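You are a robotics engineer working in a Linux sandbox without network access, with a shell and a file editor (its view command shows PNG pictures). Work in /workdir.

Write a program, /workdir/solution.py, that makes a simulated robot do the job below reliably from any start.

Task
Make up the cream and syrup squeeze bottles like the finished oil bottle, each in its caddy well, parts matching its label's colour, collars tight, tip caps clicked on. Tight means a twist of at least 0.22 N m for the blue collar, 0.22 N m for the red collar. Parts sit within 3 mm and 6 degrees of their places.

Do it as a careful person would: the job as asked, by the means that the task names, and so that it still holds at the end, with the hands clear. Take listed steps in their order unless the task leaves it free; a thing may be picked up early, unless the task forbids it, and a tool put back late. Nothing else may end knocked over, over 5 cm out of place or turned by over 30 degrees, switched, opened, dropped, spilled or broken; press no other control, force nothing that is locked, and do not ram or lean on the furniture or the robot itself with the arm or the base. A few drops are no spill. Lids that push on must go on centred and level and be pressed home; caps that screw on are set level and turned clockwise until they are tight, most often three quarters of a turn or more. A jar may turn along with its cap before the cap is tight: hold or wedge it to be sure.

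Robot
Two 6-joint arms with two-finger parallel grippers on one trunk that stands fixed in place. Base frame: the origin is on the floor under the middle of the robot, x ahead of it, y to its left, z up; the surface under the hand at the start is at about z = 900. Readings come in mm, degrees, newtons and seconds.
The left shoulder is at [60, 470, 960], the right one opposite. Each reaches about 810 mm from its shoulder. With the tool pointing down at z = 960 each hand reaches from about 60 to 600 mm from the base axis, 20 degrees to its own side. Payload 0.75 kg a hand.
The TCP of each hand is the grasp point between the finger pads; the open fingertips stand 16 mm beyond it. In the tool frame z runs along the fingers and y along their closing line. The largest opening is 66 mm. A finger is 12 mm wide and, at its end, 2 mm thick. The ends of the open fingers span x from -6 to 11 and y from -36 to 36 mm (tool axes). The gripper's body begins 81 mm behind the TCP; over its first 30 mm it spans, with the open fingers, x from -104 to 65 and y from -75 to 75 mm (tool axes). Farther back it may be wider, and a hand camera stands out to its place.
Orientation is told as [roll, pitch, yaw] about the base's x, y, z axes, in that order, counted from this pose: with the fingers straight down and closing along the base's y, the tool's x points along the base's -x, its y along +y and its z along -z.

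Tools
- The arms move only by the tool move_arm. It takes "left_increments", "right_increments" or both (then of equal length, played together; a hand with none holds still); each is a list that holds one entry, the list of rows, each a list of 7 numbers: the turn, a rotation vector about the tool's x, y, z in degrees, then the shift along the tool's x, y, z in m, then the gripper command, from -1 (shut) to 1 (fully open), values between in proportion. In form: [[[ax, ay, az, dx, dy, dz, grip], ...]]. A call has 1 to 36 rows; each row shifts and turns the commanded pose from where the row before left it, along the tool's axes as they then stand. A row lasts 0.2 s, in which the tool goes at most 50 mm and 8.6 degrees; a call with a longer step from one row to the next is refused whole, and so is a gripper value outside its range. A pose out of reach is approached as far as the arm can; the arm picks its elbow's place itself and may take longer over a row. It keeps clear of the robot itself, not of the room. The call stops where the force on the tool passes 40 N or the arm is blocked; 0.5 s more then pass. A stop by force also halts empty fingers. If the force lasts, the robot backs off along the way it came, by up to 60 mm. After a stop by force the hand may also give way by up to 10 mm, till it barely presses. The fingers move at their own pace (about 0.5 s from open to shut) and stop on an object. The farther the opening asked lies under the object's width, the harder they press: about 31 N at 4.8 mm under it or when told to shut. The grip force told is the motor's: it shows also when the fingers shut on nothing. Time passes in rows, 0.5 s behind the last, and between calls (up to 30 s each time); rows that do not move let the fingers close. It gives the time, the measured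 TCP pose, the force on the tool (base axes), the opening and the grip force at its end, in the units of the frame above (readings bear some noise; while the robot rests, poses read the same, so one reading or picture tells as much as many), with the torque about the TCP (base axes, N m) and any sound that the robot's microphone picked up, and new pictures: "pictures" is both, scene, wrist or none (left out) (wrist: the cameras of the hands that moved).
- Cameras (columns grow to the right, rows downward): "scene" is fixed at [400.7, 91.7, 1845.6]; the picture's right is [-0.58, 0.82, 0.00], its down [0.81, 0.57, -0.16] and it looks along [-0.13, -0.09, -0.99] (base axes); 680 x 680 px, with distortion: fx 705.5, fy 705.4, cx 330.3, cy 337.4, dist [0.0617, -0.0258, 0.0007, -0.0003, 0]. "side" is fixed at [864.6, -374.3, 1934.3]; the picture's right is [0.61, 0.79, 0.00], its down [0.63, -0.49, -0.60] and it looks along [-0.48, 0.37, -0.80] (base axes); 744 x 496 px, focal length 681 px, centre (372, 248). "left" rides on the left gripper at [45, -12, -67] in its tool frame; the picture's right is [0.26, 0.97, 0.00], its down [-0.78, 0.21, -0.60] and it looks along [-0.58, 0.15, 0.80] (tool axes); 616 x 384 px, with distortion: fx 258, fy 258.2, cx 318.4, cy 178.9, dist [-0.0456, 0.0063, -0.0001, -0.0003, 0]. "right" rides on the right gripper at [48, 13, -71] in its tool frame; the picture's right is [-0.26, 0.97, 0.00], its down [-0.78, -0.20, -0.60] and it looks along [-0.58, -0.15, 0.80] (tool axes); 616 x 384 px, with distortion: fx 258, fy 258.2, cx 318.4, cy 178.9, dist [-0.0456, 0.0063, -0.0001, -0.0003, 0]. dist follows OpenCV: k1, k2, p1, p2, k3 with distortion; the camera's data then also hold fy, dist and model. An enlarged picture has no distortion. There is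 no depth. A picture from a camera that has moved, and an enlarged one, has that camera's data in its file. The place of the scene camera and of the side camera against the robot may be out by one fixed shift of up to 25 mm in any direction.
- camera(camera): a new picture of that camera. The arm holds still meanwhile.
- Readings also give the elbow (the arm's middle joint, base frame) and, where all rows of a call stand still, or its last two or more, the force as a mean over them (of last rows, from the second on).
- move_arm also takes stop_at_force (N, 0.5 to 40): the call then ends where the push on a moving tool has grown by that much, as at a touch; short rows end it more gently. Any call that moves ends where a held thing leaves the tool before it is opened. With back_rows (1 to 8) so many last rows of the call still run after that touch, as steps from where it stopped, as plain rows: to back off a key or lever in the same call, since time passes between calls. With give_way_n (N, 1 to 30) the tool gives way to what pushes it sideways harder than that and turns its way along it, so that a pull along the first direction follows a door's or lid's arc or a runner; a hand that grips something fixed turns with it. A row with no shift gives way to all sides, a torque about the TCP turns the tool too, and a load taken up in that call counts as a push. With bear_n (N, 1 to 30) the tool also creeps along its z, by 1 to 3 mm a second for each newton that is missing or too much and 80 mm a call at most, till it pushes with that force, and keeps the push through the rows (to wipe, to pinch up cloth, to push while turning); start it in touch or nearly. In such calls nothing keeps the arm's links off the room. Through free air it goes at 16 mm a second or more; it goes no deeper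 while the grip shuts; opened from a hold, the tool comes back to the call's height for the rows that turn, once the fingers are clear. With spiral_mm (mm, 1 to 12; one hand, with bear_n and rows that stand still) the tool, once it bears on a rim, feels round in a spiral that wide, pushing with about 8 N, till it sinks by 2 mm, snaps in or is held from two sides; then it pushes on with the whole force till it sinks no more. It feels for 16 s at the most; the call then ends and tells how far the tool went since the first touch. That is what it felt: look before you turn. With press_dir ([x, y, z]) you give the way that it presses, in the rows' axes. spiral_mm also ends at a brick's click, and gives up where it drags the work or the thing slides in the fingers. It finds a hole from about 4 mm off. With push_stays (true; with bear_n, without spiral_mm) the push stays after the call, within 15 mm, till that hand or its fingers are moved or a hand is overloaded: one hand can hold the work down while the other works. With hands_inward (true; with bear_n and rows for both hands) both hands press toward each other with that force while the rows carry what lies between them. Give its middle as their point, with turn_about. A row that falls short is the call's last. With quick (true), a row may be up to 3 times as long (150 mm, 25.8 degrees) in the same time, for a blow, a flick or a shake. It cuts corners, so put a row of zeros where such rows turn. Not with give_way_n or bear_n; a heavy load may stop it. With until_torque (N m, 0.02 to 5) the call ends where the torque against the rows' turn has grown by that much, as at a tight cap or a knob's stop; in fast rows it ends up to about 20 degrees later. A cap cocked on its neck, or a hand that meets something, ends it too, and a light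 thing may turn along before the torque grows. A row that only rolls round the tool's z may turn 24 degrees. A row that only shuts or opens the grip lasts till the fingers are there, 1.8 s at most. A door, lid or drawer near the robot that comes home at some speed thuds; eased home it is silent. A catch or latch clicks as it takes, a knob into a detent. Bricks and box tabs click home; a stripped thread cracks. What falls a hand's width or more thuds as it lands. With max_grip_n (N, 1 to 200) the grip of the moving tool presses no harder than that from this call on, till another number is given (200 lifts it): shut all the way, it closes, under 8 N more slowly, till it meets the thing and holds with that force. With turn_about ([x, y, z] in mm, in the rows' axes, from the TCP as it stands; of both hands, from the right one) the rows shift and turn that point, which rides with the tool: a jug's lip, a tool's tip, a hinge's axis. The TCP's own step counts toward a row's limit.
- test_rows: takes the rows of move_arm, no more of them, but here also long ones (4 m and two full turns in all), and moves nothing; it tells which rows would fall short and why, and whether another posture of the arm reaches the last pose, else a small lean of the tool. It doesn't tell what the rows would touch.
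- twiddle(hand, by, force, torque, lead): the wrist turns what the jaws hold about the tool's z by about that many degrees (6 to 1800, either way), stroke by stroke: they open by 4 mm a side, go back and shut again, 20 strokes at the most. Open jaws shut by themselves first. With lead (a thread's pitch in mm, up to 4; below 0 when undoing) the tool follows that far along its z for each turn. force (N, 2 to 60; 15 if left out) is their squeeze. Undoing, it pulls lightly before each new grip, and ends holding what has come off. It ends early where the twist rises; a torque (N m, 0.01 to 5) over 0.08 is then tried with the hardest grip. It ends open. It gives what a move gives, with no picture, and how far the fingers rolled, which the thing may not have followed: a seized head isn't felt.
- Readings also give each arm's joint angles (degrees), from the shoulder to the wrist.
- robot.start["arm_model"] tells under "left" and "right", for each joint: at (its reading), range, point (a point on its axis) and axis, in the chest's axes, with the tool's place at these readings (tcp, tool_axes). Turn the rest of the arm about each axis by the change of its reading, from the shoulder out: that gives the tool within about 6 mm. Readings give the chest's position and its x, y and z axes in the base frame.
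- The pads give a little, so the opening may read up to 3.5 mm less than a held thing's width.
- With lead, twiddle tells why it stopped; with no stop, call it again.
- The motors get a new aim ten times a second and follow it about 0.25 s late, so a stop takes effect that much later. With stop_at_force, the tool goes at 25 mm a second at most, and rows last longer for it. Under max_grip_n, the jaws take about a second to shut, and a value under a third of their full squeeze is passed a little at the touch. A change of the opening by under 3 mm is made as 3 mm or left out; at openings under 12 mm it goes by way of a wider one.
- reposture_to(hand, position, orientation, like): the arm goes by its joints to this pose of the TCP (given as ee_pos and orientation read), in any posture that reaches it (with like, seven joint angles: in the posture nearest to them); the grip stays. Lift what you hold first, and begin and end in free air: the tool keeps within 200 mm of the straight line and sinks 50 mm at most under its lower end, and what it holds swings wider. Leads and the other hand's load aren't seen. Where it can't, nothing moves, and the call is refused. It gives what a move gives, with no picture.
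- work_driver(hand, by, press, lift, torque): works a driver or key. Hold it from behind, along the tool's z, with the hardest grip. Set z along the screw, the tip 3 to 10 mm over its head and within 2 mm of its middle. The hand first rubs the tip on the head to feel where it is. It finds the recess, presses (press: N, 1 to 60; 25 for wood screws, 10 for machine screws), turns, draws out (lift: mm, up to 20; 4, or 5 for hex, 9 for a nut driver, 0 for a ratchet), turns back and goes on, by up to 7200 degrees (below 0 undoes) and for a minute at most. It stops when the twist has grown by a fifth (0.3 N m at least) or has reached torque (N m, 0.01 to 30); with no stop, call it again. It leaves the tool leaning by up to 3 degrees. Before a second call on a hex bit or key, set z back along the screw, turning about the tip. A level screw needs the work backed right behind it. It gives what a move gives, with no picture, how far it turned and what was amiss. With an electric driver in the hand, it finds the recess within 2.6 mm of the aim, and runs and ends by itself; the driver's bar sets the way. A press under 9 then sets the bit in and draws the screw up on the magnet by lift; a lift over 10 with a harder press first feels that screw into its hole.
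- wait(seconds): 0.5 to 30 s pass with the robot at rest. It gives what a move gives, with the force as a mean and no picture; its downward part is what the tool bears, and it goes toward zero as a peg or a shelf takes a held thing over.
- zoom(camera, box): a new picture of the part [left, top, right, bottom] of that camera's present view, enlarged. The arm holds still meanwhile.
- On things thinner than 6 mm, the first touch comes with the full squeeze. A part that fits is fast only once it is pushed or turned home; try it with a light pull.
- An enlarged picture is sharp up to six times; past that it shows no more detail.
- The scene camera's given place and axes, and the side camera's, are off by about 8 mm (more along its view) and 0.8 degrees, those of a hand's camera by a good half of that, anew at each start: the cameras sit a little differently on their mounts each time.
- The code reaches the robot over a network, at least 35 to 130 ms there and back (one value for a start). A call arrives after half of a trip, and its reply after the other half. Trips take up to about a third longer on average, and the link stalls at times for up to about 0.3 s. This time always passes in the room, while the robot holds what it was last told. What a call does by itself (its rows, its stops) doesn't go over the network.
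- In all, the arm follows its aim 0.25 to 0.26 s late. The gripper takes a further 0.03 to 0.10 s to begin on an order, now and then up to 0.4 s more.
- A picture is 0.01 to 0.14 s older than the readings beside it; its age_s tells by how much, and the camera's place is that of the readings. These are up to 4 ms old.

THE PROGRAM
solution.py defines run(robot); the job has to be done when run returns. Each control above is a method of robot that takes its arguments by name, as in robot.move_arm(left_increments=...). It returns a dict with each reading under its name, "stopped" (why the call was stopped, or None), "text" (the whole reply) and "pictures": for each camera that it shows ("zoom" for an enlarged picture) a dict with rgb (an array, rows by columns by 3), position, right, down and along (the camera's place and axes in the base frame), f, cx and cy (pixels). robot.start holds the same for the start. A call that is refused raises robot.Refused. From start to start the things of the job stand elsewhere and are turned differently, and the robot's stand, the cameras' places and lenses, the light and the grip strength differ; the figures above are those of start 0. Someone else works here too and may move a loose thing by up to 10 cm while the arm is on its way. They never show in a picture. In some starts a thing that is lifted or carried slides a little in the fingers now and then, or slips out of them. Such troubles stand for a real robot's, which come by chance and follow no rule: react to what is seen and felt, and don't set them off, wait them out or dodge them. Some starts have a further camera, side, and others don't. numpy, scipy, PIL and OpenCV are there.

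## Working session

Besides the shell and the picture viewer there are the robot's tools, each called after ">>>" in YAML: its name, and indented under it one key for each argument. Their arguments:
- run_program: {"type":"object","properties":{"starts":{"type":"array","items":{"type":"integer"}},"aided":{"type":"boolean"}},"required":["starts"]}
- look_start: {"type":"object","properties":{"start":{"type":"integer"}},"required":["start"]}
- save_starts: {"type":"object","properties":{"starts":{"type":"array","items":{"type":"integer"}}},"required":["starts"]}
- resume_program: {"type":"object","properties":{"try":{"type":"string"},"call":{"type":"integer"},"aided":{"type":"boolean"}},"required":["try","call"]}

Start 0 reads:
time_s: 0.0
left_ee_pos: [258.8, 131.3, 1125.0]
left_orientation: [0.5, 0.2, -0.1]
left_ft_force: [0.0, 0.2, 0.3]
left_wrist_torque: [0.02, 0.04, -0.02]
left_grip_width: 66.0
left_gripper_force: 0.0
left_joint angles: [59.6, 8.8, 0.0, 66.2, 0.0, 105.5, 59.5]
left_elbow: [113.1, 380.0, 1247.0]
right_ee_pos: [274.9, -92.7, 1123.6]
right_orientation: [-0.7, 0.4, 0.0]
right_ft_force: [0.4, 0.6, 0.0]
right_wrist_torque: [-0.02, 0.0, -0.04]
right_grip_width: 66.0
right_gripper_force: 0.0
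right_joint angles: [60.3, 19.0, 0.0, 51.8, 0.0, 110.1, 60.2]
right_elbow: [136.0, -335.8, 1223.8]
chest position: [0.1, -0.0, 960.0]
chest axes: [[1.0, 0.0, 0.0], [0.0, 1.0, 0.0], [0.0, 0.0, 1.0]]
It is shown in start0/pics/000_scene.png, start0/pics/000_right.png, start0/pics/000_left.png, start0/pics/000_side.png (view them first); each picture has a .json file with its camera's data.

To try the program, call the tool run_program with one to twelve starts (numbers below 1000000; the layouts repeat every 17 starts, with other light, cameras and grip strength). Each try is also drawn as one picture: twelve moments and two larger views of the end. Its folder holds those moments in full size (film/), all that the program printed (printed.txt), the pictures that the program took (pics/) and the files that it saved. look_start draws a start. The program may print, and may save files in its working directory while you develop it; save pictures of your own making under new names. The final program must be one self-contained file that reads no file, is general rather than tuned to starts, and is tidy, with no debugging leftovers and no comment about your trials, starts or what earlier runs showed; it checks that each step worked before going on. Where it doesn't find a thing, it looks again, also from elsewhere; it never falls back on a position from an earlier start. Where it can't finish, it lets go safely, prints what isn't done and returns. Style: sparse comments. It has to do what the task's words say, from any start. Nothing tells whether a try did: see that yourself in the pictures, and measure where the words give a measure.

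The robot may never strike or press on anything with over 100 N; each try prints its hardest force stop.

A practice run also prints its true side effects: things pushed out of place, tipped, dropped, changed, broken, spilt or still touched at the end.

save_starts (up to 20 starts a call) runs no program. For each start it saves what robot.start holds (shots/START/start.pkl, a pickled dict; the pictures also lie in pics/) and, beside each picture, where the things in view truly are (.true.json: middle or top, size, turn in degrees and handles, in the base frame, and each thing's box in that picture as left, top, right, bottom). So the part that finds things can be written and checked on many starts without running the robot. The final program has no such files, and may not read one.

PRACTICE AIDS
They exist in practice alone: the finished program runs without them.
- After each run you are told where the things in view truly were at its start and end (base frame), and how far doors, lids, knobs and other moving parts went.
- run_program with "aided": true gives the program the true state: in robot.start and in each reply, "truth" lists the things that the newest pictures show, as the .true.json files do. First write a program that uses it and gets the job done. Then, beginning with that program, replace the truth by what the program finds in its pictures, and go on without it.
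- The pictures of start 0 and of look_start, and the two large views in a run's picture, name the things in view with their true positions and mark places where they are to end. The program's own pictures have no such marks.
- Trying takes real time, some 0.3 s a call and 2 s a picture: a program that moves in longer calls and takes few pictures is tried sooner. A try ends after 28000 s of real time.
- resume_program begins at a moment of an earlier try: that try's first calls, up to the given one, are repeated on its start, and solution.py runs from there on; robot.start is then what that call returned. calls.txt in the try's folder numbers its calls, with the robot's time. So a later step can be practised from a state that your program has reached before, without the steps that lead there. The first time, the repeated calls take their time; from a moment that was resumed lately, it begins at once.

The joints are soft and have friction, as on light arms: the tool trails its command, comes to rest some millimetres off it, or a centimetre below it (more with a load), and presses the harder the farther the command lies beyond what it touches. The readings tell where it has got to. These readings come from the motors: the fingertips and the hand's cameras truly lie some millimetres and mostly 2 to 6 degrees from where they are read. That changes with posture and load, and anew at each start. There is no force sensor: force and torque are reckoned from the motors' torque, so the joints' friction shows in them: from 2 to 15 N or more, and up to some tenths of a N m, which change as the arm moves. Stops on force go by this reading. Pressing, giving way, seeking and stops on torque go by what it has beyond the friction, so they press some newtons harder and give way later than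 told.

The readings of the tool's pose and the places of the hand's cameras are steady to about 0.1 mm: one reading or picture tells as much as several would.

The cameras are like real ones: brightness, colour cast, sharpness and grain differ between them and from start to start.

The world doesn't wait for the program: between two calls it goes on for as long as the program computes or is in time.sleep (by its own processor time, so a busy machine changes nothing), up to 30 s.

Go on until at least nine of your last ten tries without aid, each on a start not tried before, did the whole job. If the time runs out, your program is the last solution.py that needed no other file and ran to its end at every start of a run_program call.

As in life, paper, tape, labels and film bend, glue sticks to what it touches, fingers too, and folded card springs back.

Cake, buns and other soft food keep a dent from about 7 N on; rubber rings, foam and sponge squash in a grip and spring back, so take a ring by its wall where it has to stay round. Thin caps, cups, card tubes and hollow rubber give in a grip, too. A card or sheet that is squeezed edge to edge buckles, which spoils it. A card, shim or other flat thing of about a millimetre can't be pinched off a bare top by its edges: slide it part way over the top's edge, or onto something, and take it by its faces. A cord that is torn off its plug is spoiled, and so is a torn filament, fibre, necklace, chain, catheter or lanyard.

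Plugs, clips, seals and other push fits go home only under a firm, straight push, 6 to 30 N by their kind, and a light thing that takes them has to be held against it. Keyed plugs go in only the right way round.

```bash
cd /workdir; ls -laR . | head -50; nproc; free -g; python3 -c "import numpy, scipy, cv2, PIL, sys; print(sys.version, numpy.__version__, scipy.__version__, cv2.__version__, PIL.__version__)"
```

```text
.:
total 16
drwxr-xr-x  4 agent agent 4096 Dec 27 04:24 .
drwxr-xr-x 22 root  root  4096 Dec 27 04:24 ..
drwxr-xr-x  2 agent agent 4096 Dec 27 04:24 pics
drwxr-xr-x  3 agent agent 4096 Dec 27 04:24 start0

./pics:
total 8
drwxr-xr-x 2 agent agent 4096 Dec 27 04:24 .
drwxr-xr-x 4 agent agent 4096 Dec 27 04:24 ..

./start0:
total 12
drwxr-xr-x 3 agent agent 4096 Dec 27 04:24 .
drwxr-xr-x 4 agent agent 4096 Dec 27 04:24 ..
drwxr-xr-x 2 agent agent 4096 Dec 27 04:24 pics

./start0/pics:
total 1776
drwxr-xr-x 2 agent agent   4096 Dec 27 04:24 .
drwxr-xr-x 3 agent agent   4096 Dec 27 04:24 ..
-rw-r--r-- 1 agent agent    276 Jan  1  1970 000_left.json
-rw-r--r-- 1 agent agent 353186 Jan  1  1970 000_left.png
-rw-r--r-- 1 agent agent    276 Jan  1  1970 000_right.json
-rw-r--r-- 1 agent agent 335406 Jan  1  1970 000_right.png
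-rw-r--r-- 1 agent agent    274 Jan  1  1970 000_scene.json
-rw-r--r-- 1 agent agent 549653 Jan  1  1970 000_scene.png
-rw-r--r-- 1 agent agent    196 Jan  1  1970 000_side.json
-rw-r--r-- 1 agent agent 545407 Jan  1  1970 000_side.png
2
               total        used        free      shared  buff/cache   available
Mem:               3           0           3           0           0           3
Swap:              0           0           0
3.13.15 (main, Aug  5 2026, 12:25:43) [GCC 15.3.0] 2.3.5 1.16.1 4.12.0 12.3.0
```

View /workdir/start0/pics/000_scene.png

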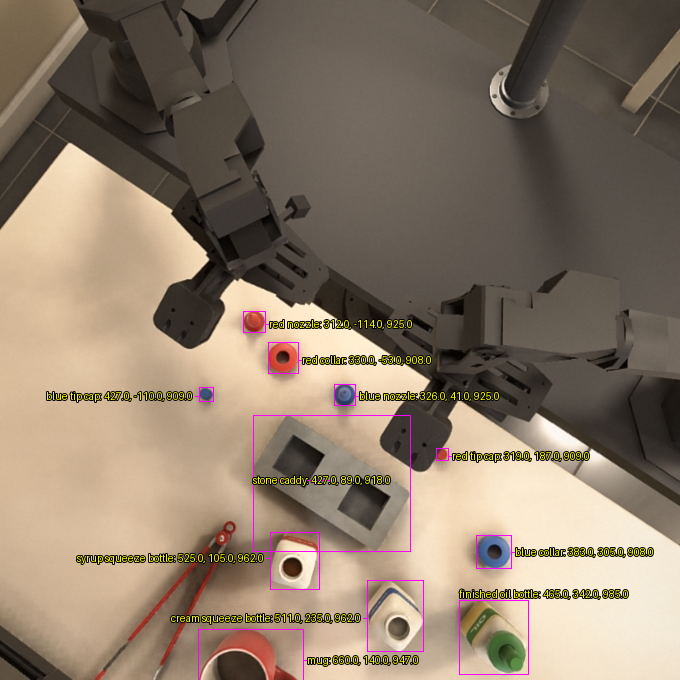

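View /workdir/start0/pics/000_side.png

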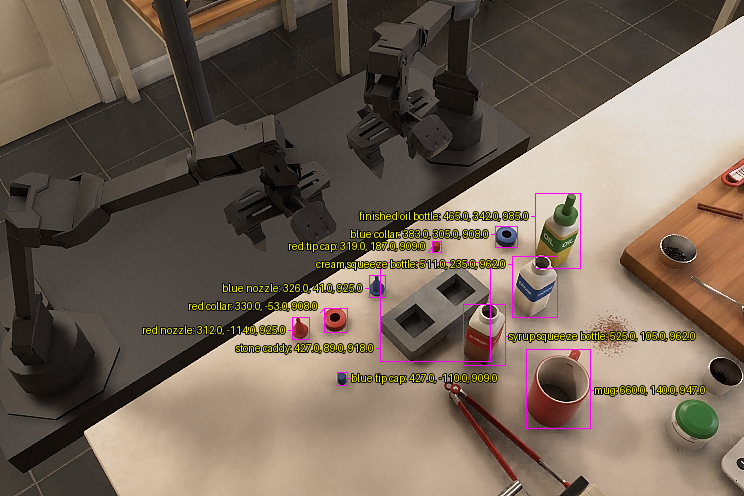

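View /workdir/start0/pics/000_left.png

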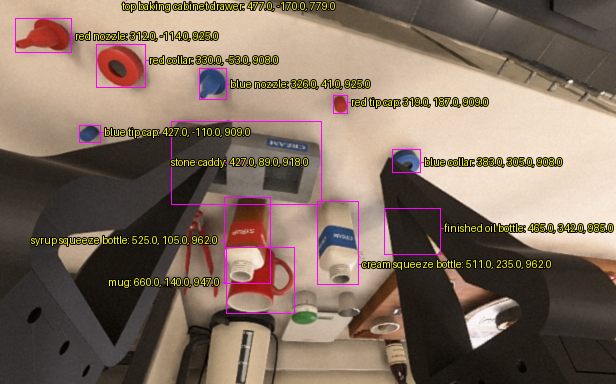

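View /workdir/start0/pics/000_right.png

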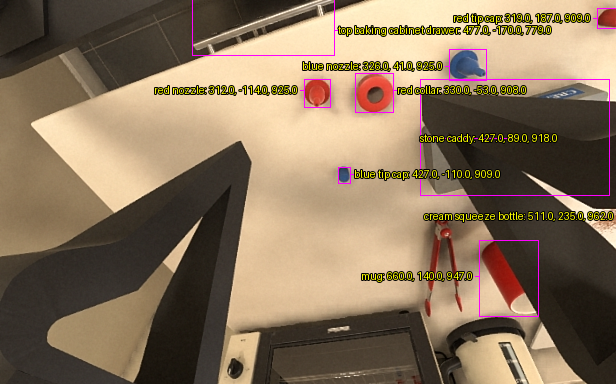

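>>> save_starts:
  starts: [0,1,2,3,4,5,6,7,8,9,10,11,12,13,14,15,16]

```text
shots/0: start.pkl, pics/000_scene.true.json, pics/000_right.true.json, pics/000_left.true.json, pics/000_side.true.json
shots/1: start.pkl, pics/000_scene.true.json, pics/000_right.true.json, pics/000_left.true.json, pics/000_side.true.json
shots/2: start.pkl, pics/000_scene.true.json, pics/000_right.true.json, pics/000_left.true.json, pics/000_side.true.json
shots/3: start.pkl, pics/000_scene.true.json, pics/000_right.true.json, pics/000_left.true.json, pics/000_side.true.json
shots/4: start.pkl, pics/000_scene.true.json, pics/000_right.true.json, pics/000_left.true.json, pics/000_side.true.json
shots/5: start.pkl, pics/000_scene.true.json, pics/000_right.true.json, pics/000_left.true.json, pics/000_side.true.json
shots/6: start.pkl, pics/000_scene.true.json, pics/000_right.true.json, pics/000_left.true.json, pics/000_side.true.json
shots/7: start.pkl, pics/000_scene.true.json, pics/000_right.true.json, pics/000_left.true.json, pics/000_side.true.json
shots/8: start.pkl, pics/000_scene.true.json, pics/000_right.true.json, pics/000_left.true.json, pics/000_side.true.json
shots/9: start.pkl, pics/000_scene.true.json, pics/000_right.true.json, pics/000_left.true.json, pics/000_side.true.json
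shots/10: start.pkl, pics/000_scene.true.json, pics/000_right.true.json, pics/000_left.true.json, pics/000_side.true.json
shots/11: start.pkl, pics/000_scene.true.json, pics/000_right.true.json, pics/000_left.true.json, pics/000_side.true.json
shots/12: start.pkl, pics/000_scene.true.json, pics/000_right.true.json, pics/000_left.true.json, pics/000_side.true.json
shots/13: start.pkl, pics/000_scene.true.json, pics/000_right.true.json, pics/000_left.true.json, pics/000_side.true.json
shots/14: start.pkl, pics/000_scene.true.json, pics/000_right.true.json, pics/000_left.true.json, pics/000_side.true.json
shots/15: start.pkl, pics/000_scene.true.json, pics/000_right.true.json, pics/000_left.true.json, pics/000_side.true.json
shots/16: start.pkl, pics/000_scene.true.json, pics/000_right.true.json, pics/000_left.true.json, pics/000_side.true.json
```

```bash
cd /workdir; for f in start0/pics/*.json; do echo $f; cat $f; echo; done; ls -R shots | head -40
```

```text
start0/pics/000_left.json
{"position": [214.2, 119.0, 1192.2], "right": [-0.2553, 0.9669, 0.0104], "down": [0.7783, 0.1991, 0.5955], "along": [0.5737, 0.1601, -0.8032], "f": 258.0, "cx": 318.4, "cy": 178.9, "fy": 258.2, "dist": [-0.0456, 0.0063, -0.0001, -0.0003, 0], "model": "radial", "age_s": 0.033}
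start0/pics/000_right.json
{"position": [228.3, -79.4, 1194.0], "right": [0.255, 0.9669, -0.0123], "down": [0.7799, -0.1982, 0.5936], "along": [0.5716, -0.161, -0.8046], "f": 258.0, "cx": 318.4, "cy": 178.9, "fy": 258.2, "dist": [-0.0456, 0.0063, -0.0001, -0.0003, 0], "model": "radial", "age_s": 0.022}
start0/pics/000_scene.json
{"position": [400.7, 91.7, 1845.6], "right": [-0.5757, 0.8177, 0.0], "down": [0.8069, 0.5681, -0.1619], "along": [-0.1324, -0.0932, -0.9868], "f": 705.5, "cx": 330.3, "cy": 337.4, "fy": 705.4, "dist": [0.0617, -0.0258, 0.0007, -0.0003, 0], "model": "radial", "age_s": 0.036}
start0/pics/000_side.json
{"position": [864.6, -374.3, 1934.3], "right": [0.6147, 0.7887, 0.0], "down": [0.6291, -0.4903, -0.6031], "along": [-0.4757, 0.3708, -0.7976], "f": 681.4, "cx": 372.0, "cy": 248.0, "age_s": 0.025}
shots:
0
1
10
11
12
13
14
15
16
2
3
4
5
6
7
8
9

shots/0:
pics
start.pkl

shots/0/pics:
000_left.json
000_left.png
000_left.true.json
000_right.json
000_right.png
000_right.true.json
000_scene.json
000_scene.png
000_scene.true.json
000_side.json
000_side.png
000_side.true.json

shots/1:
pics
start.pkl
```

```bash
cd /workdir; cat shots/0/pics/000_scene.true.json; echo; cat shots/0/pics/000_left.true.json; echo; python3 -c "
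import pickle, numpy as np
d=pickle.load(open('shots/0/start.pkl','rb'))
def show(d,ind=0):
    for k,v in d.items():
        if isinstance(v,dict):
            print(' '*ind+str(k)+':'); show(v,ind+2)
        elif isinstance(v,np.ndarray): print(' '*ind+str(k), v.shape, v.dtype)
        else: print(' '*ind+str(k), repr(v)[:1500])
show(d)
"
```

```text
{"time_s": 0.0, "things": [{"name": "stone caddy", "centre": [427.0, 89.0, 918.0], "size": [184.0, 84.0, 36.0], "yaw": -88.0, "tilt": 0, "foot_top_z": [900.0, 936.0], "box": [253, 415, 410, 551]}, {"name": "cream squeeze bottle", "centre": [511.0, 235.0, 962.0], "size": [47.0, 47.0, 124.0], "yaw": -95.0, "tilt": 0, "foot_top_z": [900.0, 1024.0], "box": [367, 580, 423, 651]}, {"name": "blue nozzle", "centre": [326.0, 41.0, 925.0], "size": [28.0, 28.0, 50.0], "yaw": -17.0, "tilt": 0, "foot_top_z": [900.0, 950.0], "box": [334, 384, 355, 405]}, {"name": "syrup squeeze bottle", "centre": [525.0, 105.0, 962.0], "size": [47.0, 47.0, 124.0], "yaw": 109.0, "tilt": 0, "foot_top_z": [900.0, 1024.0], "box": [270, 532, 319, 589]}, {"name": "red nozzle", "centre": [312.0, -114.0, 925.0], "size": [28.0, 28.0, 50.0], "yaw": 118.0, "tilt": 0, "foot_top_z": [900.0, 950.0], "box": [243, 311, 265, 332]}, {"name": "blue collar", "centre": [383.0, 305.0, 908.0], "size": [39.0, 39.0, 16.0], "yaw": -10.0, "tilt": 0, "foot_top_z": [900.0, 916.0], "box": [476, 535, 511, 568]}, {"name": "blue tip cap", "centre": [427.0, -110.0, 909.0], "size": [15.0, 15.0, 18.0], "yaw": 159.0, "tilt": 0, "foot_top_z": [900.0, 918.0], "box": [199, 387, 213, 401]}, {"name": "red collar", "centre": [330.0, -53.0, 908.0], "size": [39.0, 39.0, 16.0], "yaw": -76.0, "tilt": 0, "foot_top_z": [900.0, 916.0], "box": [268, 342, 298, 373]}, {"name": "red tip cap", "centre": [319.0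, 187.0, 909.0], "size": [15.0, 15.0, 18.0], "yaw": -82.0, "tilt": 0, "foot_top_z": [900.0, 918.0], "box": [436, 448, 448, 460]}, {"name": "finished oil bottle", "centre": [465.0, 342.0, 985.0], "size": [47.0, 47.0, 170.0], "yaw": -96.0, "tilt": 0, "foot_top_z": [900.0, 1070.0], "box": [459, 600, 528, 674]}, {"name": "top baking cabinet drawer", "centre": [477.0, -170.0, 779.0], "handles": [[232.0, -170.0, 797.0]], "moves": "slides", "axis": [-1.0, 0.0, 0.0], "now": 0.0, "shut_open": [0.0, 475.0]}, {"name": "mug", "centre": [660.0, 140.0, 947.0], "size": [116.0, 78.0, 95.0], "yaw": 110.0, "tilt": 0, "foot_top_z": [900.0, 995.0], "handles": [[642.0, 190.0, 955.0]], "box": [198, 629, 303, 690]}]}
{"time_s": 0.0, "things": [{"name": "stone caddy", "centre": [427.0, 89.0, 918.0], "size": [184.0, 84.0, 36.0], "yaw": -88.0, "tilt": 0, "foot_top_z": [900.0, 936.0], "box": [171, 121, 321, 204]}, {"name": "cream squeeze bottle", "centre": [511.0, 235.0, 962.0], "size": [47.0, 47.0, 124.0], "yaw": -95.0, "tilt": 0, "foot_top_z": [900.0, 1024.0], "box": [317, 201, 358, 284]}, {"name": "blue nozzle", "centre": [326.0, 41.0, 925.0], "size": [28.0, 28.0, 50.0], "yaw": -17.0, "tilt": 0, "foot_top_z": [900.0, 950.0], "box": [199, 68, 226, 99]}, {"name": "syrup squeeze bottle", "centre": [525.0, 105.0, 962.0], "size": [47.0, 47.0, 124.0], "yaw": 109.0, "tilt": 0, "foot_top_z": [900.0, 1024.0], "box": [224, 197, 270, 283]}, {"name": "red nozzle", "centre": [312.0, -114.0, 925.0], "size": [28.0, 28.0, 50.0], "yaw": 118.0, "tilt": 0, "foot_top_z": [900.0, 950.0], "box": [15, 18, 71, 52]}, {"name": "blue collar", "centre": [383.0, 305.0, 908.0], "size": [39.0, 39.0, 16.0], "yaw": -10.0, "tilt": 0, "foot_top_z": [900.0, 916.0], "box": [392, 149, 420, 172]}, {"name": "blue tip cap", "centre":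 [427.0, -110.0, 909.0], "size": [15.0, 15.0, 18.0], "yaw": 159.0, "tilt": 0, "foot_top_z": [900.0, 918.0], "box": [79, 125, 100, 142]}, {"name": "red collar", "centre": [330.0, -53.0, 908.0], "size": [39.0, 39.0, 16.0], "yaw": -76.0, "tilt": 0, "foot_top_z": [900.0, 916.0], "box": [96, 44, 145, 87]}, {"name": "red tip cap", "centre": [319.0, 187.0, 909.0], "size": [15.0, 15.0, 18.0], "yaw": -82.0, "tilt": 0, "foot_top_z": [900.0, 918.0], "box": [333, 95, 347, 113]}, {"name": "finished oil bottle", "centre": [465.0, 342.0, 985.0], "size": [47.0, 47.0, 170.0], "yaw": -96.0, "tilt": 0, "foot_top_z": [900.0, 1070.0], "box": [384, 208, 440, 254]}, {"name": "top baking cabinet drawer", "centre": [477.0, -170.0, 779.0], "handles": [[232.0, -170.0, 797.0]], "moves": "slides", "axis": [-1.0, 0.0, 0.0], "now": 0.0, "shut_open": [0.0, 475.0], "box": [122, -34, 131, -30]}, {"name": "mug", "centre": [660.0, 140.0, 947.0], "size": [116.0, 78.0, 95.0], "yaw": 110.0, "tilt": 0, "foot_top_z": [900.0, 995.0], "handles": [[642.0, 190.0, 955.0]], "box": [226, 247, 294, 313]}]}
stopped None
text 'time_s: 0.0\nleft_ee_pos: [258.8, 131.3, 1125.0]\nleft_orientation: [0.5, 0.2, -0.1]\nleft_ft_force: [0.0, 0.2, 0.3]\nleft_wrist_torque: [0.02, 0.04, -0.02]\nleft_grip_width: 66.0\nleft_gripper_force: 0.0\nleft_joint angles: [59.6, 8.8, 0.0, 66.2, 0.0, 105.5, 59.5]\nleft_elbow: [113.1, 380.0, 1247.0]\nright_ee_pos: [274.9, -92.7, 1123.6]\nright_orientation: [-0.7, 0.4, 0.0]\nright_ft_force: [0.4, 0.6, 0.0]\nright_wrist_torque: [-0.02, 0.0, -0.04]\nright_grip_width: 66.0\nright_gripper_force: 0.0\nright_joint angles: [60.3, 19.0, 0.0, 51.8, 0.0, 110.1, 60.2]\nright_elbow: [136.0, -335.8, 1223.8]\nchest position: [0.1, -0.0, 960.0]\nchest axes: [[1.0, 0.0, 0.0], [0.0, 1.0, 0.0], [0.0, 0.0, 1.0]]'
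time_s 0.0
left_ee_pos [258.8, 131.3, 1125.0]
left_orientation [0.5, 0.2, -0.1]
left_ft_force [0.0, 0.2, 0.3]
left_wrist_torque [0.02, 0.04, -0.02]
left_grip_width 66.0
left_gripper_force 0.0
left_joint angles [59.6, 8.8, 0.0, 66.2, 0.0, 105.5, 59.5]
left_elbow [113.1, 380.0, 1247.0]
right_ee_pos [274.9, -92.7, 1123.6]
right_orientation [-0.7, 0.4, 0.0]
right_ft_force [0.4, 0.6, 0.0]
right_wrist_torque [-0.02, 0.0, -0.04]
right_grip_width 66.0
right_gripper_force 0.0
right_joint angles [60.3, 19.0, 0.0, 51.8, 0.0, 110.1, 60.2]
right_elbow [136.0, -335.8, 1223.8]
chest position [0.1, -0.0, 960.0]
chest axes [[1.0, 0.0, 0.0], [0.0, 1.0, 0.0], [0.0, 0.0, 1.0]]
pictures:
  scene:
    position (3,) float64
    right (3,) float64
    down (3,) float64
    along (3,) float64
    f 705.5
    cx 330.3
    cy 337.4
    fy 705.4
    dist (5,) float64
    model 'radial'
    age_s 0.036
    rgb (680, 680, 3) uint8
  right:
    position (3,) float64
    right (3,) float64
    down (3,) float64
    along (3,) float64
    f 258.0
    cx 318.4
    cy 178.9
    fy 258.2
    dist (5,) float64
    model 'radial'
    age_s 0.022
    rgb (384, 616, 3) uint8
  left:
    position (3,) float64
    right (3,) float64
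    down (3,) float64
    along (3,) float64
    f 258.0
    cx 318.4
    cy 178.9
    fy 258.2
    dist (5,) float64
    model 'radial'
    age_s 0.033
    rgb (384, 616, 3) uint8
  side:
    position (3,) float64
    right (3,) float64
    down (3,) float64
    along (3,) float64
    f 681.4
    cx 372.0
    cy 248.0
    age_s 0.025
    rgb (496, 744, 3) uint8
arm_model:
  left:
    at [59.61, 8.81, 0.0, 66.24, 0.0, 105.49, 59.49]
    range [[-175.0, 175.0], [-104.0, 70.0], [0.0, 0.0], [2.0, 178.0], [-175.0, 175.0], [-105.0, 126.0], [-175.0, 175.0]]
    point [[60.0, 470.0, -48.0], [60.0, 470.0, 0.0], [60.0, 470.0, 0.0], [113.0, 379.6, 287.3], [210.8, 212.9, 338.9], [259.6, 129.6, 364.7], [259.1, 130.4, 260.0]]
    axis [[0.0, 0.0, -1.0], [0.8626, 0.5059, 0.0], [0.0, 0.0, 0.0], [0.8626, 0.5059, 0.0], [-0.4888, 0.8334, -0.258], [0.8626, 0.5059, 0.0001], [0.0047, -0.0081, 1.0]]
    slides [False, False, False, False, False, False, False]
    tcp [258.8, 131.2, 165.0]
    tool_axes [[-1.0, 0.0012, 0.0039], [0.0012, 1.0, 0.0081], [-0.0039, 0.0081, -1.0]]
  right:
    at [60.31, 18.95, 0.0, 51.81, 0.03, 110.06, 60.24]
    range [[-175.0, 175.0], [-104.0, 70.0], [0.0, 0.0], [2.0, 178.0], [-175.0, 175.0], [-105.0, 126.0], [-175.0, 175.0]]
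    point [[60.0, -470.0, -48.1], [60.0, -470.0, 0.0], [60.0, -470.0, 0.0], [136.1, -336.4, 264.4], [229.7, -172.4, 330.3], [276.4, -90.3, 363.2], [275.6, -91.6, 258.5]]
    axis [[0.0, 0.0, 1.0], [-0.8688, 0.4952, 0.0], [0.0, 0.0, 0.0], [-0.8688, 0.4952, 0.0], [0.4676, 0.8203, 0.3294], [-0.8688, 0.4951, 0.0005], [-0.0076, -0.0123, -0.9999]]
    slides [False, False, False, False, False, False, False]
    tcp [275.0, -92.8, 163.5]
    tool_axes [[-1.0, -0.0007, 0.0068], [-0.0008, 0.9999, -0.0123], [-0.0068, -0.0123, -0.9999]]
```

```bash
cd /workdir; mkdir -p tools view; cat > tools/mont.py <<'E'
import sys, cv2, numpy as np
def mont(ims, cols, scale=1.0, labels=None):
    ims=[cv2.resize(i,None,fx=scale,fy=scale,interpolation=cv2.INTER_AREA if scale<1 else cv2.INTER_CUBIC) for i in ims]
    h=max(i.shape[0] for i in ims); w=max(i.shape[1] for i in ims)
    rows=(len(ims)+cols-1)//cols
    out=np.zeros((rows*h,cols*w,3),np.uint8)
    for k,i in enumerate(ims):
        r,c=divmod(k,cols); out[r*h:r*h+i.shape[0],c*w:c*w+i.shape[1]]=i
        if labels: cv2.putText(out,str(labels[k]),(c*w+4,r*h+18),cv2.FONT_HERSHEY_SIMPLEX,0.55,(0,255,255),2)
    return out
if __name__=='__main__':
    out,cols,scale=sys.argv[1],int(sys.argv[2]),float(sys.argv[3])
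    fs=sys.argv[4:]
    cv2.imwrite(out,mont([cv2.imread(f) for f in fs],cols,scale,[f.replace('pics/','').replace('.png','')[-22:] for f in fs]))
E
python3 tools/mont.py view/a.png 3 0.75 shots/{0,1,2,3,4,5,6,7,8}/pics/000_scene.png
python3 tools/mont.py view/b.png 3 0.75 shots/{9,10,11,12,13,14,15,16}/pics/000_scene.png
python3 - <<'E'
import json,pickle
for s in range(17):
    d=pickle.load(open(f'shots/{s}/start.pkl','rb'))
    T={}
    for c in d['pictures']:
        for t in json.load(open(f'shots/{s}/pics/000_{c}.true.json'))['things']: T[t['name']]=t
    print('---',s,list(d['pictures']),d['left_ee_pos'],d['right_ee_pos'],d['chest position'],d['pictures']['scene']['position'],d['pictures']['scene']['f'],d['pictures']['scene']['rgb'].shape)
    for n,t in sorted(T.items()):
        if 'size' in t: print('   ',n,t['centre'],t['size'],t['yaw'],t['tilt'])
E
```

```text
--- 0 ['scene', 'right', 'left', 'side'] [258.8, 131.3, 1125.0] [274.9, -92.7, 1123.6] [0.1, -0.0, 960.0] [ 400.7   91.7 1845.6] 705.5 (680, 680, 3)
    blue collar [383.0, 305.0, 908.0] [39.0, 39.0, 16.0] -10.0 0
    blue nozzle [326.0, 41.0, 925.0] [28.0, 28.0, 50.0] -17.0 0
    blue tip cap [427.0, -110.0, 909.0] [15.0, 15.0, 18.0] 159.0 0
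    cream squeeze bottle [511.0, 235.0, 962.0] [47.0, 47.0, 124.0] -95.0 0
    finished oil bottle [465.0, 342.0, 985.0] [47.0, 47.0, 170.0] -96.0 0
    mug [660.0, 140.0, 947.0] [116.0, 78.0, 95.0] 110.0 0
    red collar [330.0, -53.0, 908.0] [39.0, 39.0, 16.0] -76.0 0
    red nozzle [312.0, -114.0, 925.0] [28.0, 28.0, 50.0] 118.0 0
    red tip cap [319.0, 187.0, 909.0] [15.0, 15.0, 18.0] -82.0 0
    stone caddy [427.0, 89.0, 918.0] [184.0, 84.0, 36.0] -88.0 0
    syrup squeeze bottle [525.0, 105.0, 962.0] [47.0, 47.0, 124.0] 109.0 0
--- 1 ['scene', 'right', 'left', 'side'] [258.1, 133.3, 1123.3] [312.7, -165.6, 1123.9] [0.1, -0.1, 959.9] [ 671.2 -318.1 1650.2] 819.3 (680, 680, 3)
    blue collar [345.0, 23.0, 908.0] [39.0, 39.0, 16.0] 171.0 0
    blue nozzle [392.0, 139.0, 925.0] [28.0, 28.0, 50.0] -38.0 0
    blue tip cap [378.0, 95.0, 909.0] [15.0, 15.0, 18.0] 178.0 0
    cream squeeze bottle [334.0, 375.0, 962.0] [47.0, 47.0, 124.0] -115.0 0
    finished oil bottle [465.0, 342.0, 985.0] [47.0, 47.0, 170.0] -96.0 0
    mug [660.0, 140.0, 947.0] [116.0, 78.0, 95.0] 110.0 0
    red collar [297.0, -67.0, 908.0] [39.0, 39.0, 16.0] -130.0 0
    red nozzle [510.0, -150.0, 925.0] [28.0, 28.0, 50.0] -40.0 0
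    red tip cap [421.0, -184.0, 909.0] [15.0, 15.0, 18.0] 105.0 0
    stone caddy [486.0, 63.0, 918.0] [184.0, 84.0, 36.0] -88.0 0
    syrup squeeze bottle [421.0, -116.0, 962.0] [47.0, 47.0, 124.0] -10.0 0
--- 2 ['scene', 'right', 'left', 'side'] [274.3, 95.6, 1124.5] [262.3, -124.4, 1124.7] [0.0, 0.2, 960.0] [ 4.2980e+02 -1.3000e+00  1.8488e+03] 926.8 (680, 680, 3)
    blue collar [375.0, 362.0, 908.0] [39.0, 39.0, 16.0] -46.0 0
    blue nozzle [337.0, 80.0, 925.0] [28.0, 28.0, 50.0] 102.0 0
    blue tip cap [367.0, -4.0, 909.0] [15.0, 15.0, 18.0] -158.0 0
    cream squeeze bottle [380.0, 271.0, 962.0] [47.0, 47.0, 124.0] 156.0 0
    finished oil bottle [465.0, 392.0, 985.0] [47.0, 47.0, 170.0] -96.0 0
    mug [660.0, 190.0, 947.0] [116.0, 78.0, 95.0] 110.0 0
    red collar [289.0, 285.0, 908.0] [39.0, 39.0, 16.0] 0.0 0
    red nozzle [394.0, -204.0, 925.0] [28.0, 28.0, 50.0] -160.0 0
    red tip cap [510.0, -65.0, 909.0] [15.0, 15.0, 18.0] -163.0 0
    stone caddy [444.0, 110.0, 918.0] [184.0, 84.0, 36.0] 86.0 0
    syrup squeeze bottle [421.0, -69.0, 962.0] [47.0, 47.0, 124.0] 78.0 0
--- 3 ['scene', 'right', 'left', 'side'] [273.8, 96.7, 1122.4] [261.2, -125.5, 1123.4] [-0.2, 0.1, 960.1] [ 540.2 -288.  1811.2] 784.9 (680, 680, 3)
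    blue collar [379.0, 199.0, 908.0] [39.0, 39.0, 16.0] 52.0 0
    blue nozzle [351.0, 10.0, 925.0] [28.0, 28.0, 50.0] -125.0 0
    blue tip cap [406.0, 50.0, 909.0] [15.0, 15.0, 18.0] 78.0 0
    cream squeeze bottle [349.0, 113.0, 962.0] [47.0, 47.0, 124.0] 77.0 0
    finished oil bottle [515.0, 192.0, 985.0] [47.0, 47.0, 170.0] -96.0 0
    red collar [395.0, -366.0, 908.0] [39.0, 39.0, 16.0] -121.0 0
    red nozzle [453.0, -235.0, 925.0] [28.0, 28.0, 50.0] -83.0 0
    red tip cap [410.0, -66.0, 909.0] [15.0, 15.0, 18.0] 117.0 0
    stone caddy [508.0, -30.0, 918.0] [184.0, 84.0, 36.0] -79.0 0
    syrup squeeze bottle [385.0, -163.0, 962.0] [47.0, 47.0, 124.0] 38.0 0
--- 4 ['scene', 'right', 'left', 'side'] [294.2, 198.2, 1124.7] [292.4, -35.0, 1122.9] [0.0, -0.0, 960.2] [ 388.9  262.5 1837.7] 732.2 (680, 680, 3)
    blue collar [339.0, 21.0, 908.0] [39.0, 39.0, 16.0] -105.0 0
    blue nozzle [371.0, 228.0, 925.0] [28.0, 28.0, 50.0] 81.0 0
    blue tip cap [342.0, 274.0, 909.0] [15.0, 15.0, 18.0] -61.0 0
    cream squeeze bottle [429.0, 327.0, 962.0] [47.0, 47.0, 124.0] 106.0 0
    finished oil bottle [515.0, 292.0, 985.0] [47.0, 47.0, 170.0] -96.0 0
    red collar [492.0, -78.0, 908.0] [39.0, 39.0, 16.0] 41.0 0
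    red nozzle [501.0, -152.0, 925.0] [28.0, 28.0, 50.0] 57.0 0
    red tip cap [434.0, -102.0, 909.0] [15.0, 15.0, 18.0] -160.0 0
    stone caddy [465.0, 70.0, 918.0] [184.0, 84.0, 36.0] 104.0 0
    syrup squeeze bottle [364.0, -109.0, 962.0] [47.0, 47.0, 124.0] 158.0 0
--- 5 ['scene', 'right', 'left', 'side'] [322.9, 266.8, 1125.2] [300.3, -469.9, 1158.8] [-0.1, 0.1, 959.9] [ 204.  -126.9 1954.7] 926.8 (680, 680, 3)
    blue collar [485.0, 382.0, 908.0] [39.0, 39.0, 16.0] 25.0 0
    blue nozzle [407.0, 22.0, 925.0] [28.0, 28.0, 50.0] -21.0 0
    blue tip cap [378.0, 81.0, 909.0] [15.0, 15.0, 18.0] 166.0 0
    cream squeeze bottle [546.0, 297.0, 962.0] [47.0, 47.0, 124.0] -105.0 0
    finished oil bottle [565.0, 392.0, 985.0] [47.0, 47.0, 170.0] -96.0 0
    red collar [568.0, -12.0, 908.0] [39.0, 39.0, 16.0] 63.0 0
    red nozzle [391.0, 296.0, 925.0] [28.0, 28.0, 50.0] 176.0 0
    red tip cap [430.0, 230.0, 909.0] [15.0, 15.0, 18.0] 68.0 0
    stone caddy [531.0, 139.0, 918.0] [184.0, 84.0, 36.0] 168.0 0
    syrup squeeze bottle [455.0, -108.0, 962.0] [47.0, 47.0, 124.0] -72.0 0
--- 6 ['scene', 'right', 'left', 'side'] [313.5, 278.2, 1151.1] [282.4, -67.7, 1123.9] [0.2, -0.1, 959.9] [ 667.7 -523.4 1558.6] 777.3 (680, 680, 3)
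    blue collar [437.0, -51.0, 908.0] [39.0, 39.0, 16.0] -73.0 0
    blue nozzle [485.0, 232.0, 925.0] [28.0, 28.0, 50.0] 64.0 0
    blue tip cap [336.0, 187.0, 909.0] [15.0, 15.0, 18.0] -101.0 0
    cream squeeze bottle [387.0, 309.0, 962.0] [47.0, 47.0, 124.0] -119.0 0
    finished oil bottle [515.0, 292.0, 985.0] [47.0, 47.0, 170.0] -96.0 0
    red collar [534.0, -40.0, 908.0] [39.0, 39.0, 16.0] -82.0 0
    red nozzle [481.0, -111.0, 925.0] [28.0, 28.0, 50.0] 49.0 0
    red tip cap [400.0, 207.0, 909.0] [15.0, 15.0, 18.0] 57.0 0
    steel vanilla cup [665.0, 432.0, 953.0] [61.0, 59.0, 31.0] -90.0 0
    stone caddy [477.0, 99.0, 918.0] [184.0, 84.0, 36.0] 162.0 0
    syrup squeeze bottle [467.0, -294.0, 962.0] [47.0, 47.0, 124.0] -86.0 0
--- 7 ['scene', 'right', 'left', 'side'] [397.0, 470.6, 1119.7] [279.3, -218.0, 1125.2] [-0.2, 0.1, 959.9] [ 209.2  270.  1949.8] 926.8 (680, 680, 3)
    blue collar [414.0, 121.0, 908.0] [39.0, 39.0, 16.0] -22.0 0
    blue nozzle [315.0, -182.0, 925.0] [28.0, 28.0, 50.0] 123.0 0
    blue tip cap [336.0, 85.0, 909.0] [15.0, 15.0, 18.0] -155.0 0
    butcher block board [774.0, 583.0, 919.0] [610.0, 456.0, 38.0] -90.0 0
    cinnamon stick [603.0, 487.0, 942.0] [78.0, 13.0, 8.0] -148.0 0
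    cream squeeze bottle [335.0, 170.0, 962.0] [47.0, 47.0, 124.0] 165.0 0
    finished oil bottle [465.0, 192.0, 985.0] [47.0, 47.0, 170.0] -96.0 0
    red collar [383.0, -125.0, 908.0] [39.0, 39.0, 16.0] 145.0 0
    red nozzle [446.0, -222.0, 925.0] [28.0, 28.0, 50.0] -29.0 0
    red tip cap [413.0, -298.0, 909.0] [15.0, 15.0, 18.0] 32.0 0
    steel vanilla cup [615.0, 332.0, 953.0] [61.0, 59.0, 31.0] -90.0 0
    stone caddy [416.0, -7.0, 918.0] [184.0, 84.0, 36.0] -2.0 0
    syrup squeeze bottle [506.0, -321.0, 962.0] [47.0, 47.0, 124.0] 151.0 0
    tasting spoon [730.0, 328.0, 945.0] [140.0, 29.0, 14.0] 3.0 0
--- 8 ['scene', 'right', 'left', 'side'] [302.9, 184.3, 1122.7] [286.2, -50.4, 1121.8] [0.2, -0.3, 960.0] [ 242.5  -84.4 1802.2] 756.3 (680, 680, 3)
    blue collar [340.0, 124.0, 908.0] [39.0, 39.0, 16.0] 79.0 0
    blue nozzle [488.0, 205.0, 925.0] [28.0, 28.0, 50.0] -10.0 0
    blue tip cap [304.0, 231.0, 909.0] [15.0, 15.0, 18.0] 101.0 0
    cream squeeze bottle [330.0, 44.0, 962.0] [47.0, 47.0, 124.0] -127.0 0
    finished oil bottle [465.0, 292.0, 985.0] [47.0, 47.0, 170.0] -96.0 0
    mug [660.0, 90.0, 947.0] [116.0, 78.0, 95.0] 110.0 0
    red collar [334.0, -80.0, 908.0] [39.0, 39.0, 16.0] 46.0 0
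    red nozzle [398.0, 169.0, 925.0] [28.0, 28.0, 50.0] -4.0 0
    red tip cap [400.0, -155.0, 909.0] [15.0, 15.0, 18.0] 146.0 0
    steel vanilla cup [615.0, 432.0, 953.0] [61.0, 59.0, 31.0] -90.0 0
    stone caddy [445.0, 30.0, 918.0] [184.0, 84.0, 36.0] -90.0 0
    syrup squeeze bottle [475.0, -134.0, 962.0] [47.0, 47.0, 124.0] 134.0 0
    tongs [686.0, -21.0, 915.0] [269.0, 45.0, 30.0] 0.0 0
--- 9 ['scene', 'right', 'left', 'side'] [262.7, 123.6, 1122.7] [282.1, -68.2, 1122.6] [-0.2, -0.1, 960.1] [ 477.6  137.2 1811.9] 850.2 (680, 680, 3)
    blue collar [519.0, 229.0, 908.0] [39.0, 39.0, 16.0] 9.0 0
    blue nozzle [380.0, 7.0, 925.0] [28.0, 28.0, 50.0] 93.0 0
    blue tip cap [379.0, 124.0, 909.0] [15.0, 15.0, 18.0] -117.0 0
    cream squeeze bottle [378.0, 201.0, 962.0] [47.0, 47.0, 124.0] 129.0 0
    finished oil bottle [465.0, 342.0, 985.0] [47.0, 47.0, 170.0] -96.0 0
    mug [660.0, 140.0, 947.0] [116.0, 78.0, 95.0] 110.0 0
    red collar [313.0, 94.0, 908.0] [39.0, 39.0, 16.0] -148.0 0
    red nozzle [308.0, 259.0, 925.0] [28.0, 28.0, 50.0] 1.0 0
    red tip cap [458.0, -171.0, 909.0] [15.0, 15.0, 18.0] 109.0 0
    stone caddy [470.0, 37.0, 918.0] [184.0, 84.0, 36.0] -95.0 0
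    syrup squeeze bottle [345.0, -56.0, 962.0] [47.0, 47.0, 124.0] -53.0 0
--- 10 ['scene', 'right', 'left', 'side'] [280.9, 73.9, 1122.0] [268.7, -108.0, 1123.3] [0.1, 0.0, 960.0] [ 368.3 -137.  1795.2] 874.6 (680, 680, 3)
    blue collar [529.0, 97.0, 908.0] [39.0, 39.0, 16.0] -69.0 0
    blue nozzle [521.0, -210.0, 925.0] [28.0, 28.0, 50.0] 130.0 0
    blue tip cap [438.0, 170.0, 909.0] [15.0, 15.0, 18.0] -75.0 0
    cream squeeze bottle [518.0, -103.0, 962.0] [47.0, 47.0, 124.0] 1.0 0
    finished oil bottle [465.0, 292.0, 985.0] [47.0, 47.0, 170.0] -96.0 0
    mug [660.0, 90.0, 947.0] [116.0, 78.0, 95.0] 110.0 0
    red collar [284.0, -17.0, 908.0] [39.0, 39.0, 16.0] 106.0 0
    red nozzle [451.0, -126.0, 925.0] [28.0, 28.0, 50.0] 155.0 0
    red tip cap [350.0, -25.0, 909.0] [15.0, 15.0, 18.0] -18.0 0
    stone caddy [445.0, 30.0, 918.0] [184.0, 84.0, 36.0] -90.0 0
    syrup squeeze bottle [347.0, -128.0, 962.0] [47.0, 47.0, 124.0] -103.0 0
--- 11 ['scene', 'right', 'left', 'side'] [300.8, 469.5, 1164.0] [275.8, -222.3, 1168.2] [0.1, -0.0, 959.9] [ 582.4 -109.5 1903.7] 926.8 (680, 680, 3)
    blue collar [385.0, 134.0, 908.0] [39.0, 39.0, 16.0] 142.0 0
    blue nozzle [479.0, -289.0, 925.0] [28.0, 28.0, 50.0] 80.0 0
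    blue tip cap [392.0, -9.0, 909.0] [15.0, 15.0, 18.0] -69.0 0
    cinnamon stick [653.0, 487.0, 942.0] [78.0, 13.0, 8.0] -148.0 0
    cream squeeze bottle [570.0, 107.0, 962.0] [47.0, 47.0, 124.0] -17.0 0
    finished oil bottle [515.0, 192.0, 985.0] [47.0, 47.0, 170.0] -96.0 0
    red collar [393.0, -319.0, 908.0] [39.0, 39.0, 16.0] -149.0 0
    red nozzle [371.0, -151.0, 925.0] [28.0, 28.0, 50.0] 97.0 0
    red tip cap [541.0, -210.0, 909.0] [15.0, 15.0, 18.0] 121.0 0
    steel vanilla cup [665.0, 332.0, 953.0] [61.0, 59.0, 31.0] -90.0 0
    stone caddy [511.0, -60.0, 918.0] [184.0, 84.0, 36.0] 73.0 0
    syrup squeeze bottle [428.0, -210.0, 962.0] [47.0, 47.0, 124.0] -90.0 0
--- 12 ['scene', 'right', 'left', 'side'] [269.8, 108.4, 1124.3] [303.0, -183.5, 1124.3] [0.0, -0.1, 960.0] [ 409.2   57.8 1816. ] 736.8 (680, 680, 3)
    blue collar [361.0, 136.0, 908.0] [39.0, 39.0, 16.0] -66.0 0
    blue nozzle [337.0, 204.0, 925.0] [28.0, 28.0, 50.0] 115.0 0
    blue tip cap [414.0, 97.0, 909.0] [15.0, 15.0, 18.0] 113.0 0
    cream squeeze bottle [517.0, 103.0, 962.0] [47.0, 47.0, 124.0] -84.0 0
    finished oil bottle [465.0, 242.0, 985.0] [47.0, 47.0, 170.0] -96.0 0
    mug [660.0, 40.0, 947.0] [116.0, 78.0, 95.0] 110.0 0
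    red collar [454.0, -140.0, 908.0] [39.0, 39.0, 16.0] 141.0 0
    red nozzle [295.0, -176.0, 925.0] [28.0, 28.0, 50.0] -57.0 0
    red tip cap [317.0, -262.0, 909.0] [15.0, 15.0, 18.0] 8.0 0
    stone caddy [422.0, -1.0, 918.0] [184.0, 84.0, 36.0] 172.0 0
    syrup squeeze bottle [421.0, -217.0, 962.0] [47.0, 47.0, 124.0] -176.0 0
    tongs [686.0, -70.0, 915.0] [269.0, 45.0, 30.0] 0.0 0
--- 13 ['scene', 'right', 'left', 'side'] [309.1, 173.8, 1124.2] [285.4, -53.5, 1123.7] [-0.0, 0.2, 959.9] [ 795.1 -184.5 1578. ] 674.4 (680, 680, 3)
    blue collar [359.0, -4.0, 908.0] [39.0, 39.0, 16.0] 85.0 0
    blue nozzle [462.0, 8.0, 925.0] [28.0, 28.0, 50.0] -83.0 0
    blue tip cap [526.0, 229.0, 909.0] [15.0, 15.0, 18.0] -45.0 0
    cream squeeze bottle [413.0, 315.0, 962.0] [47.0, 47.0, 124.0] 48.0 0
    finished oil bottle [465.0, 392.0, 985.0] [47.0, 47.0, 170.0] -96.0 0
    mug [660.0, 190.0, 947.0] [116.0, 78.0, 95.0] 110.0 0
    red collar [362.0, 67.0, 908.0] [39.0, 39.0, 16.0] -106.0 0
    red nozzle [404.0, -149.0, 925.0] [28.0, 28.0, 50.0] -20.0 0
    red tip cap [316.0, -115.0, 909.0] [15.0, 15.0, 18.0] -20.0 0
    stone caddy [370.0, 168.0, 918.0] [184.0, 84.0, 36.0] -9.0 0
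    syrup squeeze bottle [306.0, -184.0, 962.0] [47.0, 47.0, 124.0] 5.0 0
    tongs [686.0, 79.0, 915.0] [269.0, 45.0, 30.0] 0.0 0
--- 14 ['scene', 'right', 'left', 'side'] [396.6, 470.6, 1121.9] [320.4, -269.8, 1124.2] [-0.1, -0.1, 959.9] [ 671.7  522.5 1706.6] 894.9 (680, 680, 3)
    blue collar [394.0, 97.0, 908.0] [39.0, 39.0, 16.0] -13.0 0
    blue nozzle [295.0, -90.0, 925.0] [28.0, 28.0, 50.0] 63.0 0
    blue tip cap [292.0, 66.0, 909.0] [15.0, 15.0, 18.0] 94.0 0
    butcher block board [774.0, 483.0, 919.0] [610.0, 456.0, 38.0] -90.0 0
    cinnamon stick [603.0, 387.0, 942.0] [78.0, 13.0, 8.0] -148.0 0
    cream squeeze bottle [356.0, -22.0, 962.0] [47.0, 47.0, 124.0] 107.0 0
    finished oil bottle [465.0, 92.0, 985.0] [47.0, 47.0, 170.0] -96.0 0
    mug [660.0, -110.0, 947.0] [116.0, 78.0, 95.0] 110.0 0
    red collar [281.0, -198.0, 908.0] [39.0, 39.0, 16.0] 67.0 0
    red nozzle [420.0, 2.0, 925.0] [28.0, 28.0, 50.0] 160.0 0
    red tip cap [358.0, -364.0, 909.0] [15.0, 15.0, 18.0] 11.0 0
    steel vanilla cup [615.0, 232.0, 953.0] [61.0, 59.0, 31.0] -90.0 0
    stone caddy [401.0, -188.0, 918.0] [184.0, 84.0, 36.0] -82.0 0
    syrup squeeze bottle [336.0, -465.0, 962.0] [47.0, 47.0, 124.0] 80.0 0
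    tongs [686.0, -220.0, 915.0] [269.0, 45.0, 30.0] 0.0 0
--- 15 ['scene', 'right', 'left', 'side'] [258.4, 132.6, 1123.7] [280.9, -71.9, 1122.3] [0.2, -0.2, 959.9] [ 527.6    2.  1820.1] 791.7 (680, 680, 3)
    blue collar [404.0, 199.0, 908.0] [39.0, 39.0, 16.0] -37.0 0
    blue nozzle [530.0, 201.0, 925.0] [28.0, 28.0, 50.0] -120.0 0
    blue tip cap [283.0, 143.0, 909.0] [15.0, 15.0, 18.0] -82.0 0
    cream squeeze bottle [325.0, -80.0, 962.0] [47.0, 47.0, 124.0] 125.0 0
    finished oil bottle [465.0, 292.0, 985.0] [47.0, 47.0, 170.0] -96.0 0
    mug [660.0, 90.0, 947.0] [116.0, 78.0, 95.0] 110.0 0
    red collar [326.0, -242.0, 908.0] [39.0, 39.0, 16.0] -16.0 0
    red nozzle [303.0, -167.0, 925.0] [28.0, 28.0, 50.0] 38.0 0
    red tip cap [513.0, 66.0, 909.0] [15.0, 15.0, 18.0] -35.0 0
    stone caddy [430.0, -5.0, 918.0] [184.0, 84.0, 36.0] -97.0 0
    syrup squeeze bottle [496.0, -219.0, 962.0] [47.0, 47.0, 124.0] -178.0 0
--- 16 ['scene', 'right', 'left', 'side'] [277.7, 85.0, 1122.8] [260.0, -128.5, 1123.8] [0.2, 0.1, 959.9] [5.2410e+02 9.0000e-01 1.8106e+03] 844.3 (680, 680, 3)
    blue collar [321.0, 322.0, 908.0] [39.0, 39.0, 16.0] 109.0 0
    blue nozzle [342.0, 77.0, 925.0] [28.0, 28.0, 50.0] -91.0 0
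    blue tip cap [295.0, 45.0, 909.0] [15.0, 15.0, 18.0] 6.0 0
    cream squeeze bottle [305.0, -17.0, 962.0] [47.0, 47.0, 124.0] 110.0 0
    finished oil bottle [465.0, 292.0, 985.0] [47.0, 47.0, 170.0] -96.0 0
    mug [660.0, 90.0, 947.0] [116.0, 78.0, 95.0] 110.0 0
    red collar [352.0, 209.0, 908.0] [39.0, 39.0, 16.0] -101.0 0
    red nozzle [386.0, -90.0, 925.0] [28.0, 28.0, 50.0] -8.0 0
    red tip cap [481.0, -146.0, 909.0] [15.0, 15.0, 18.0] 50.0 0
    stone caddy [449.0, 52.0, 918.0] [184.0, 84.0, 36.0] -72.0 0
    syrup squeeze bottle [340.0, -190.0, 962.0] [47.0, 47.0, 124.0] -92.0 0
```

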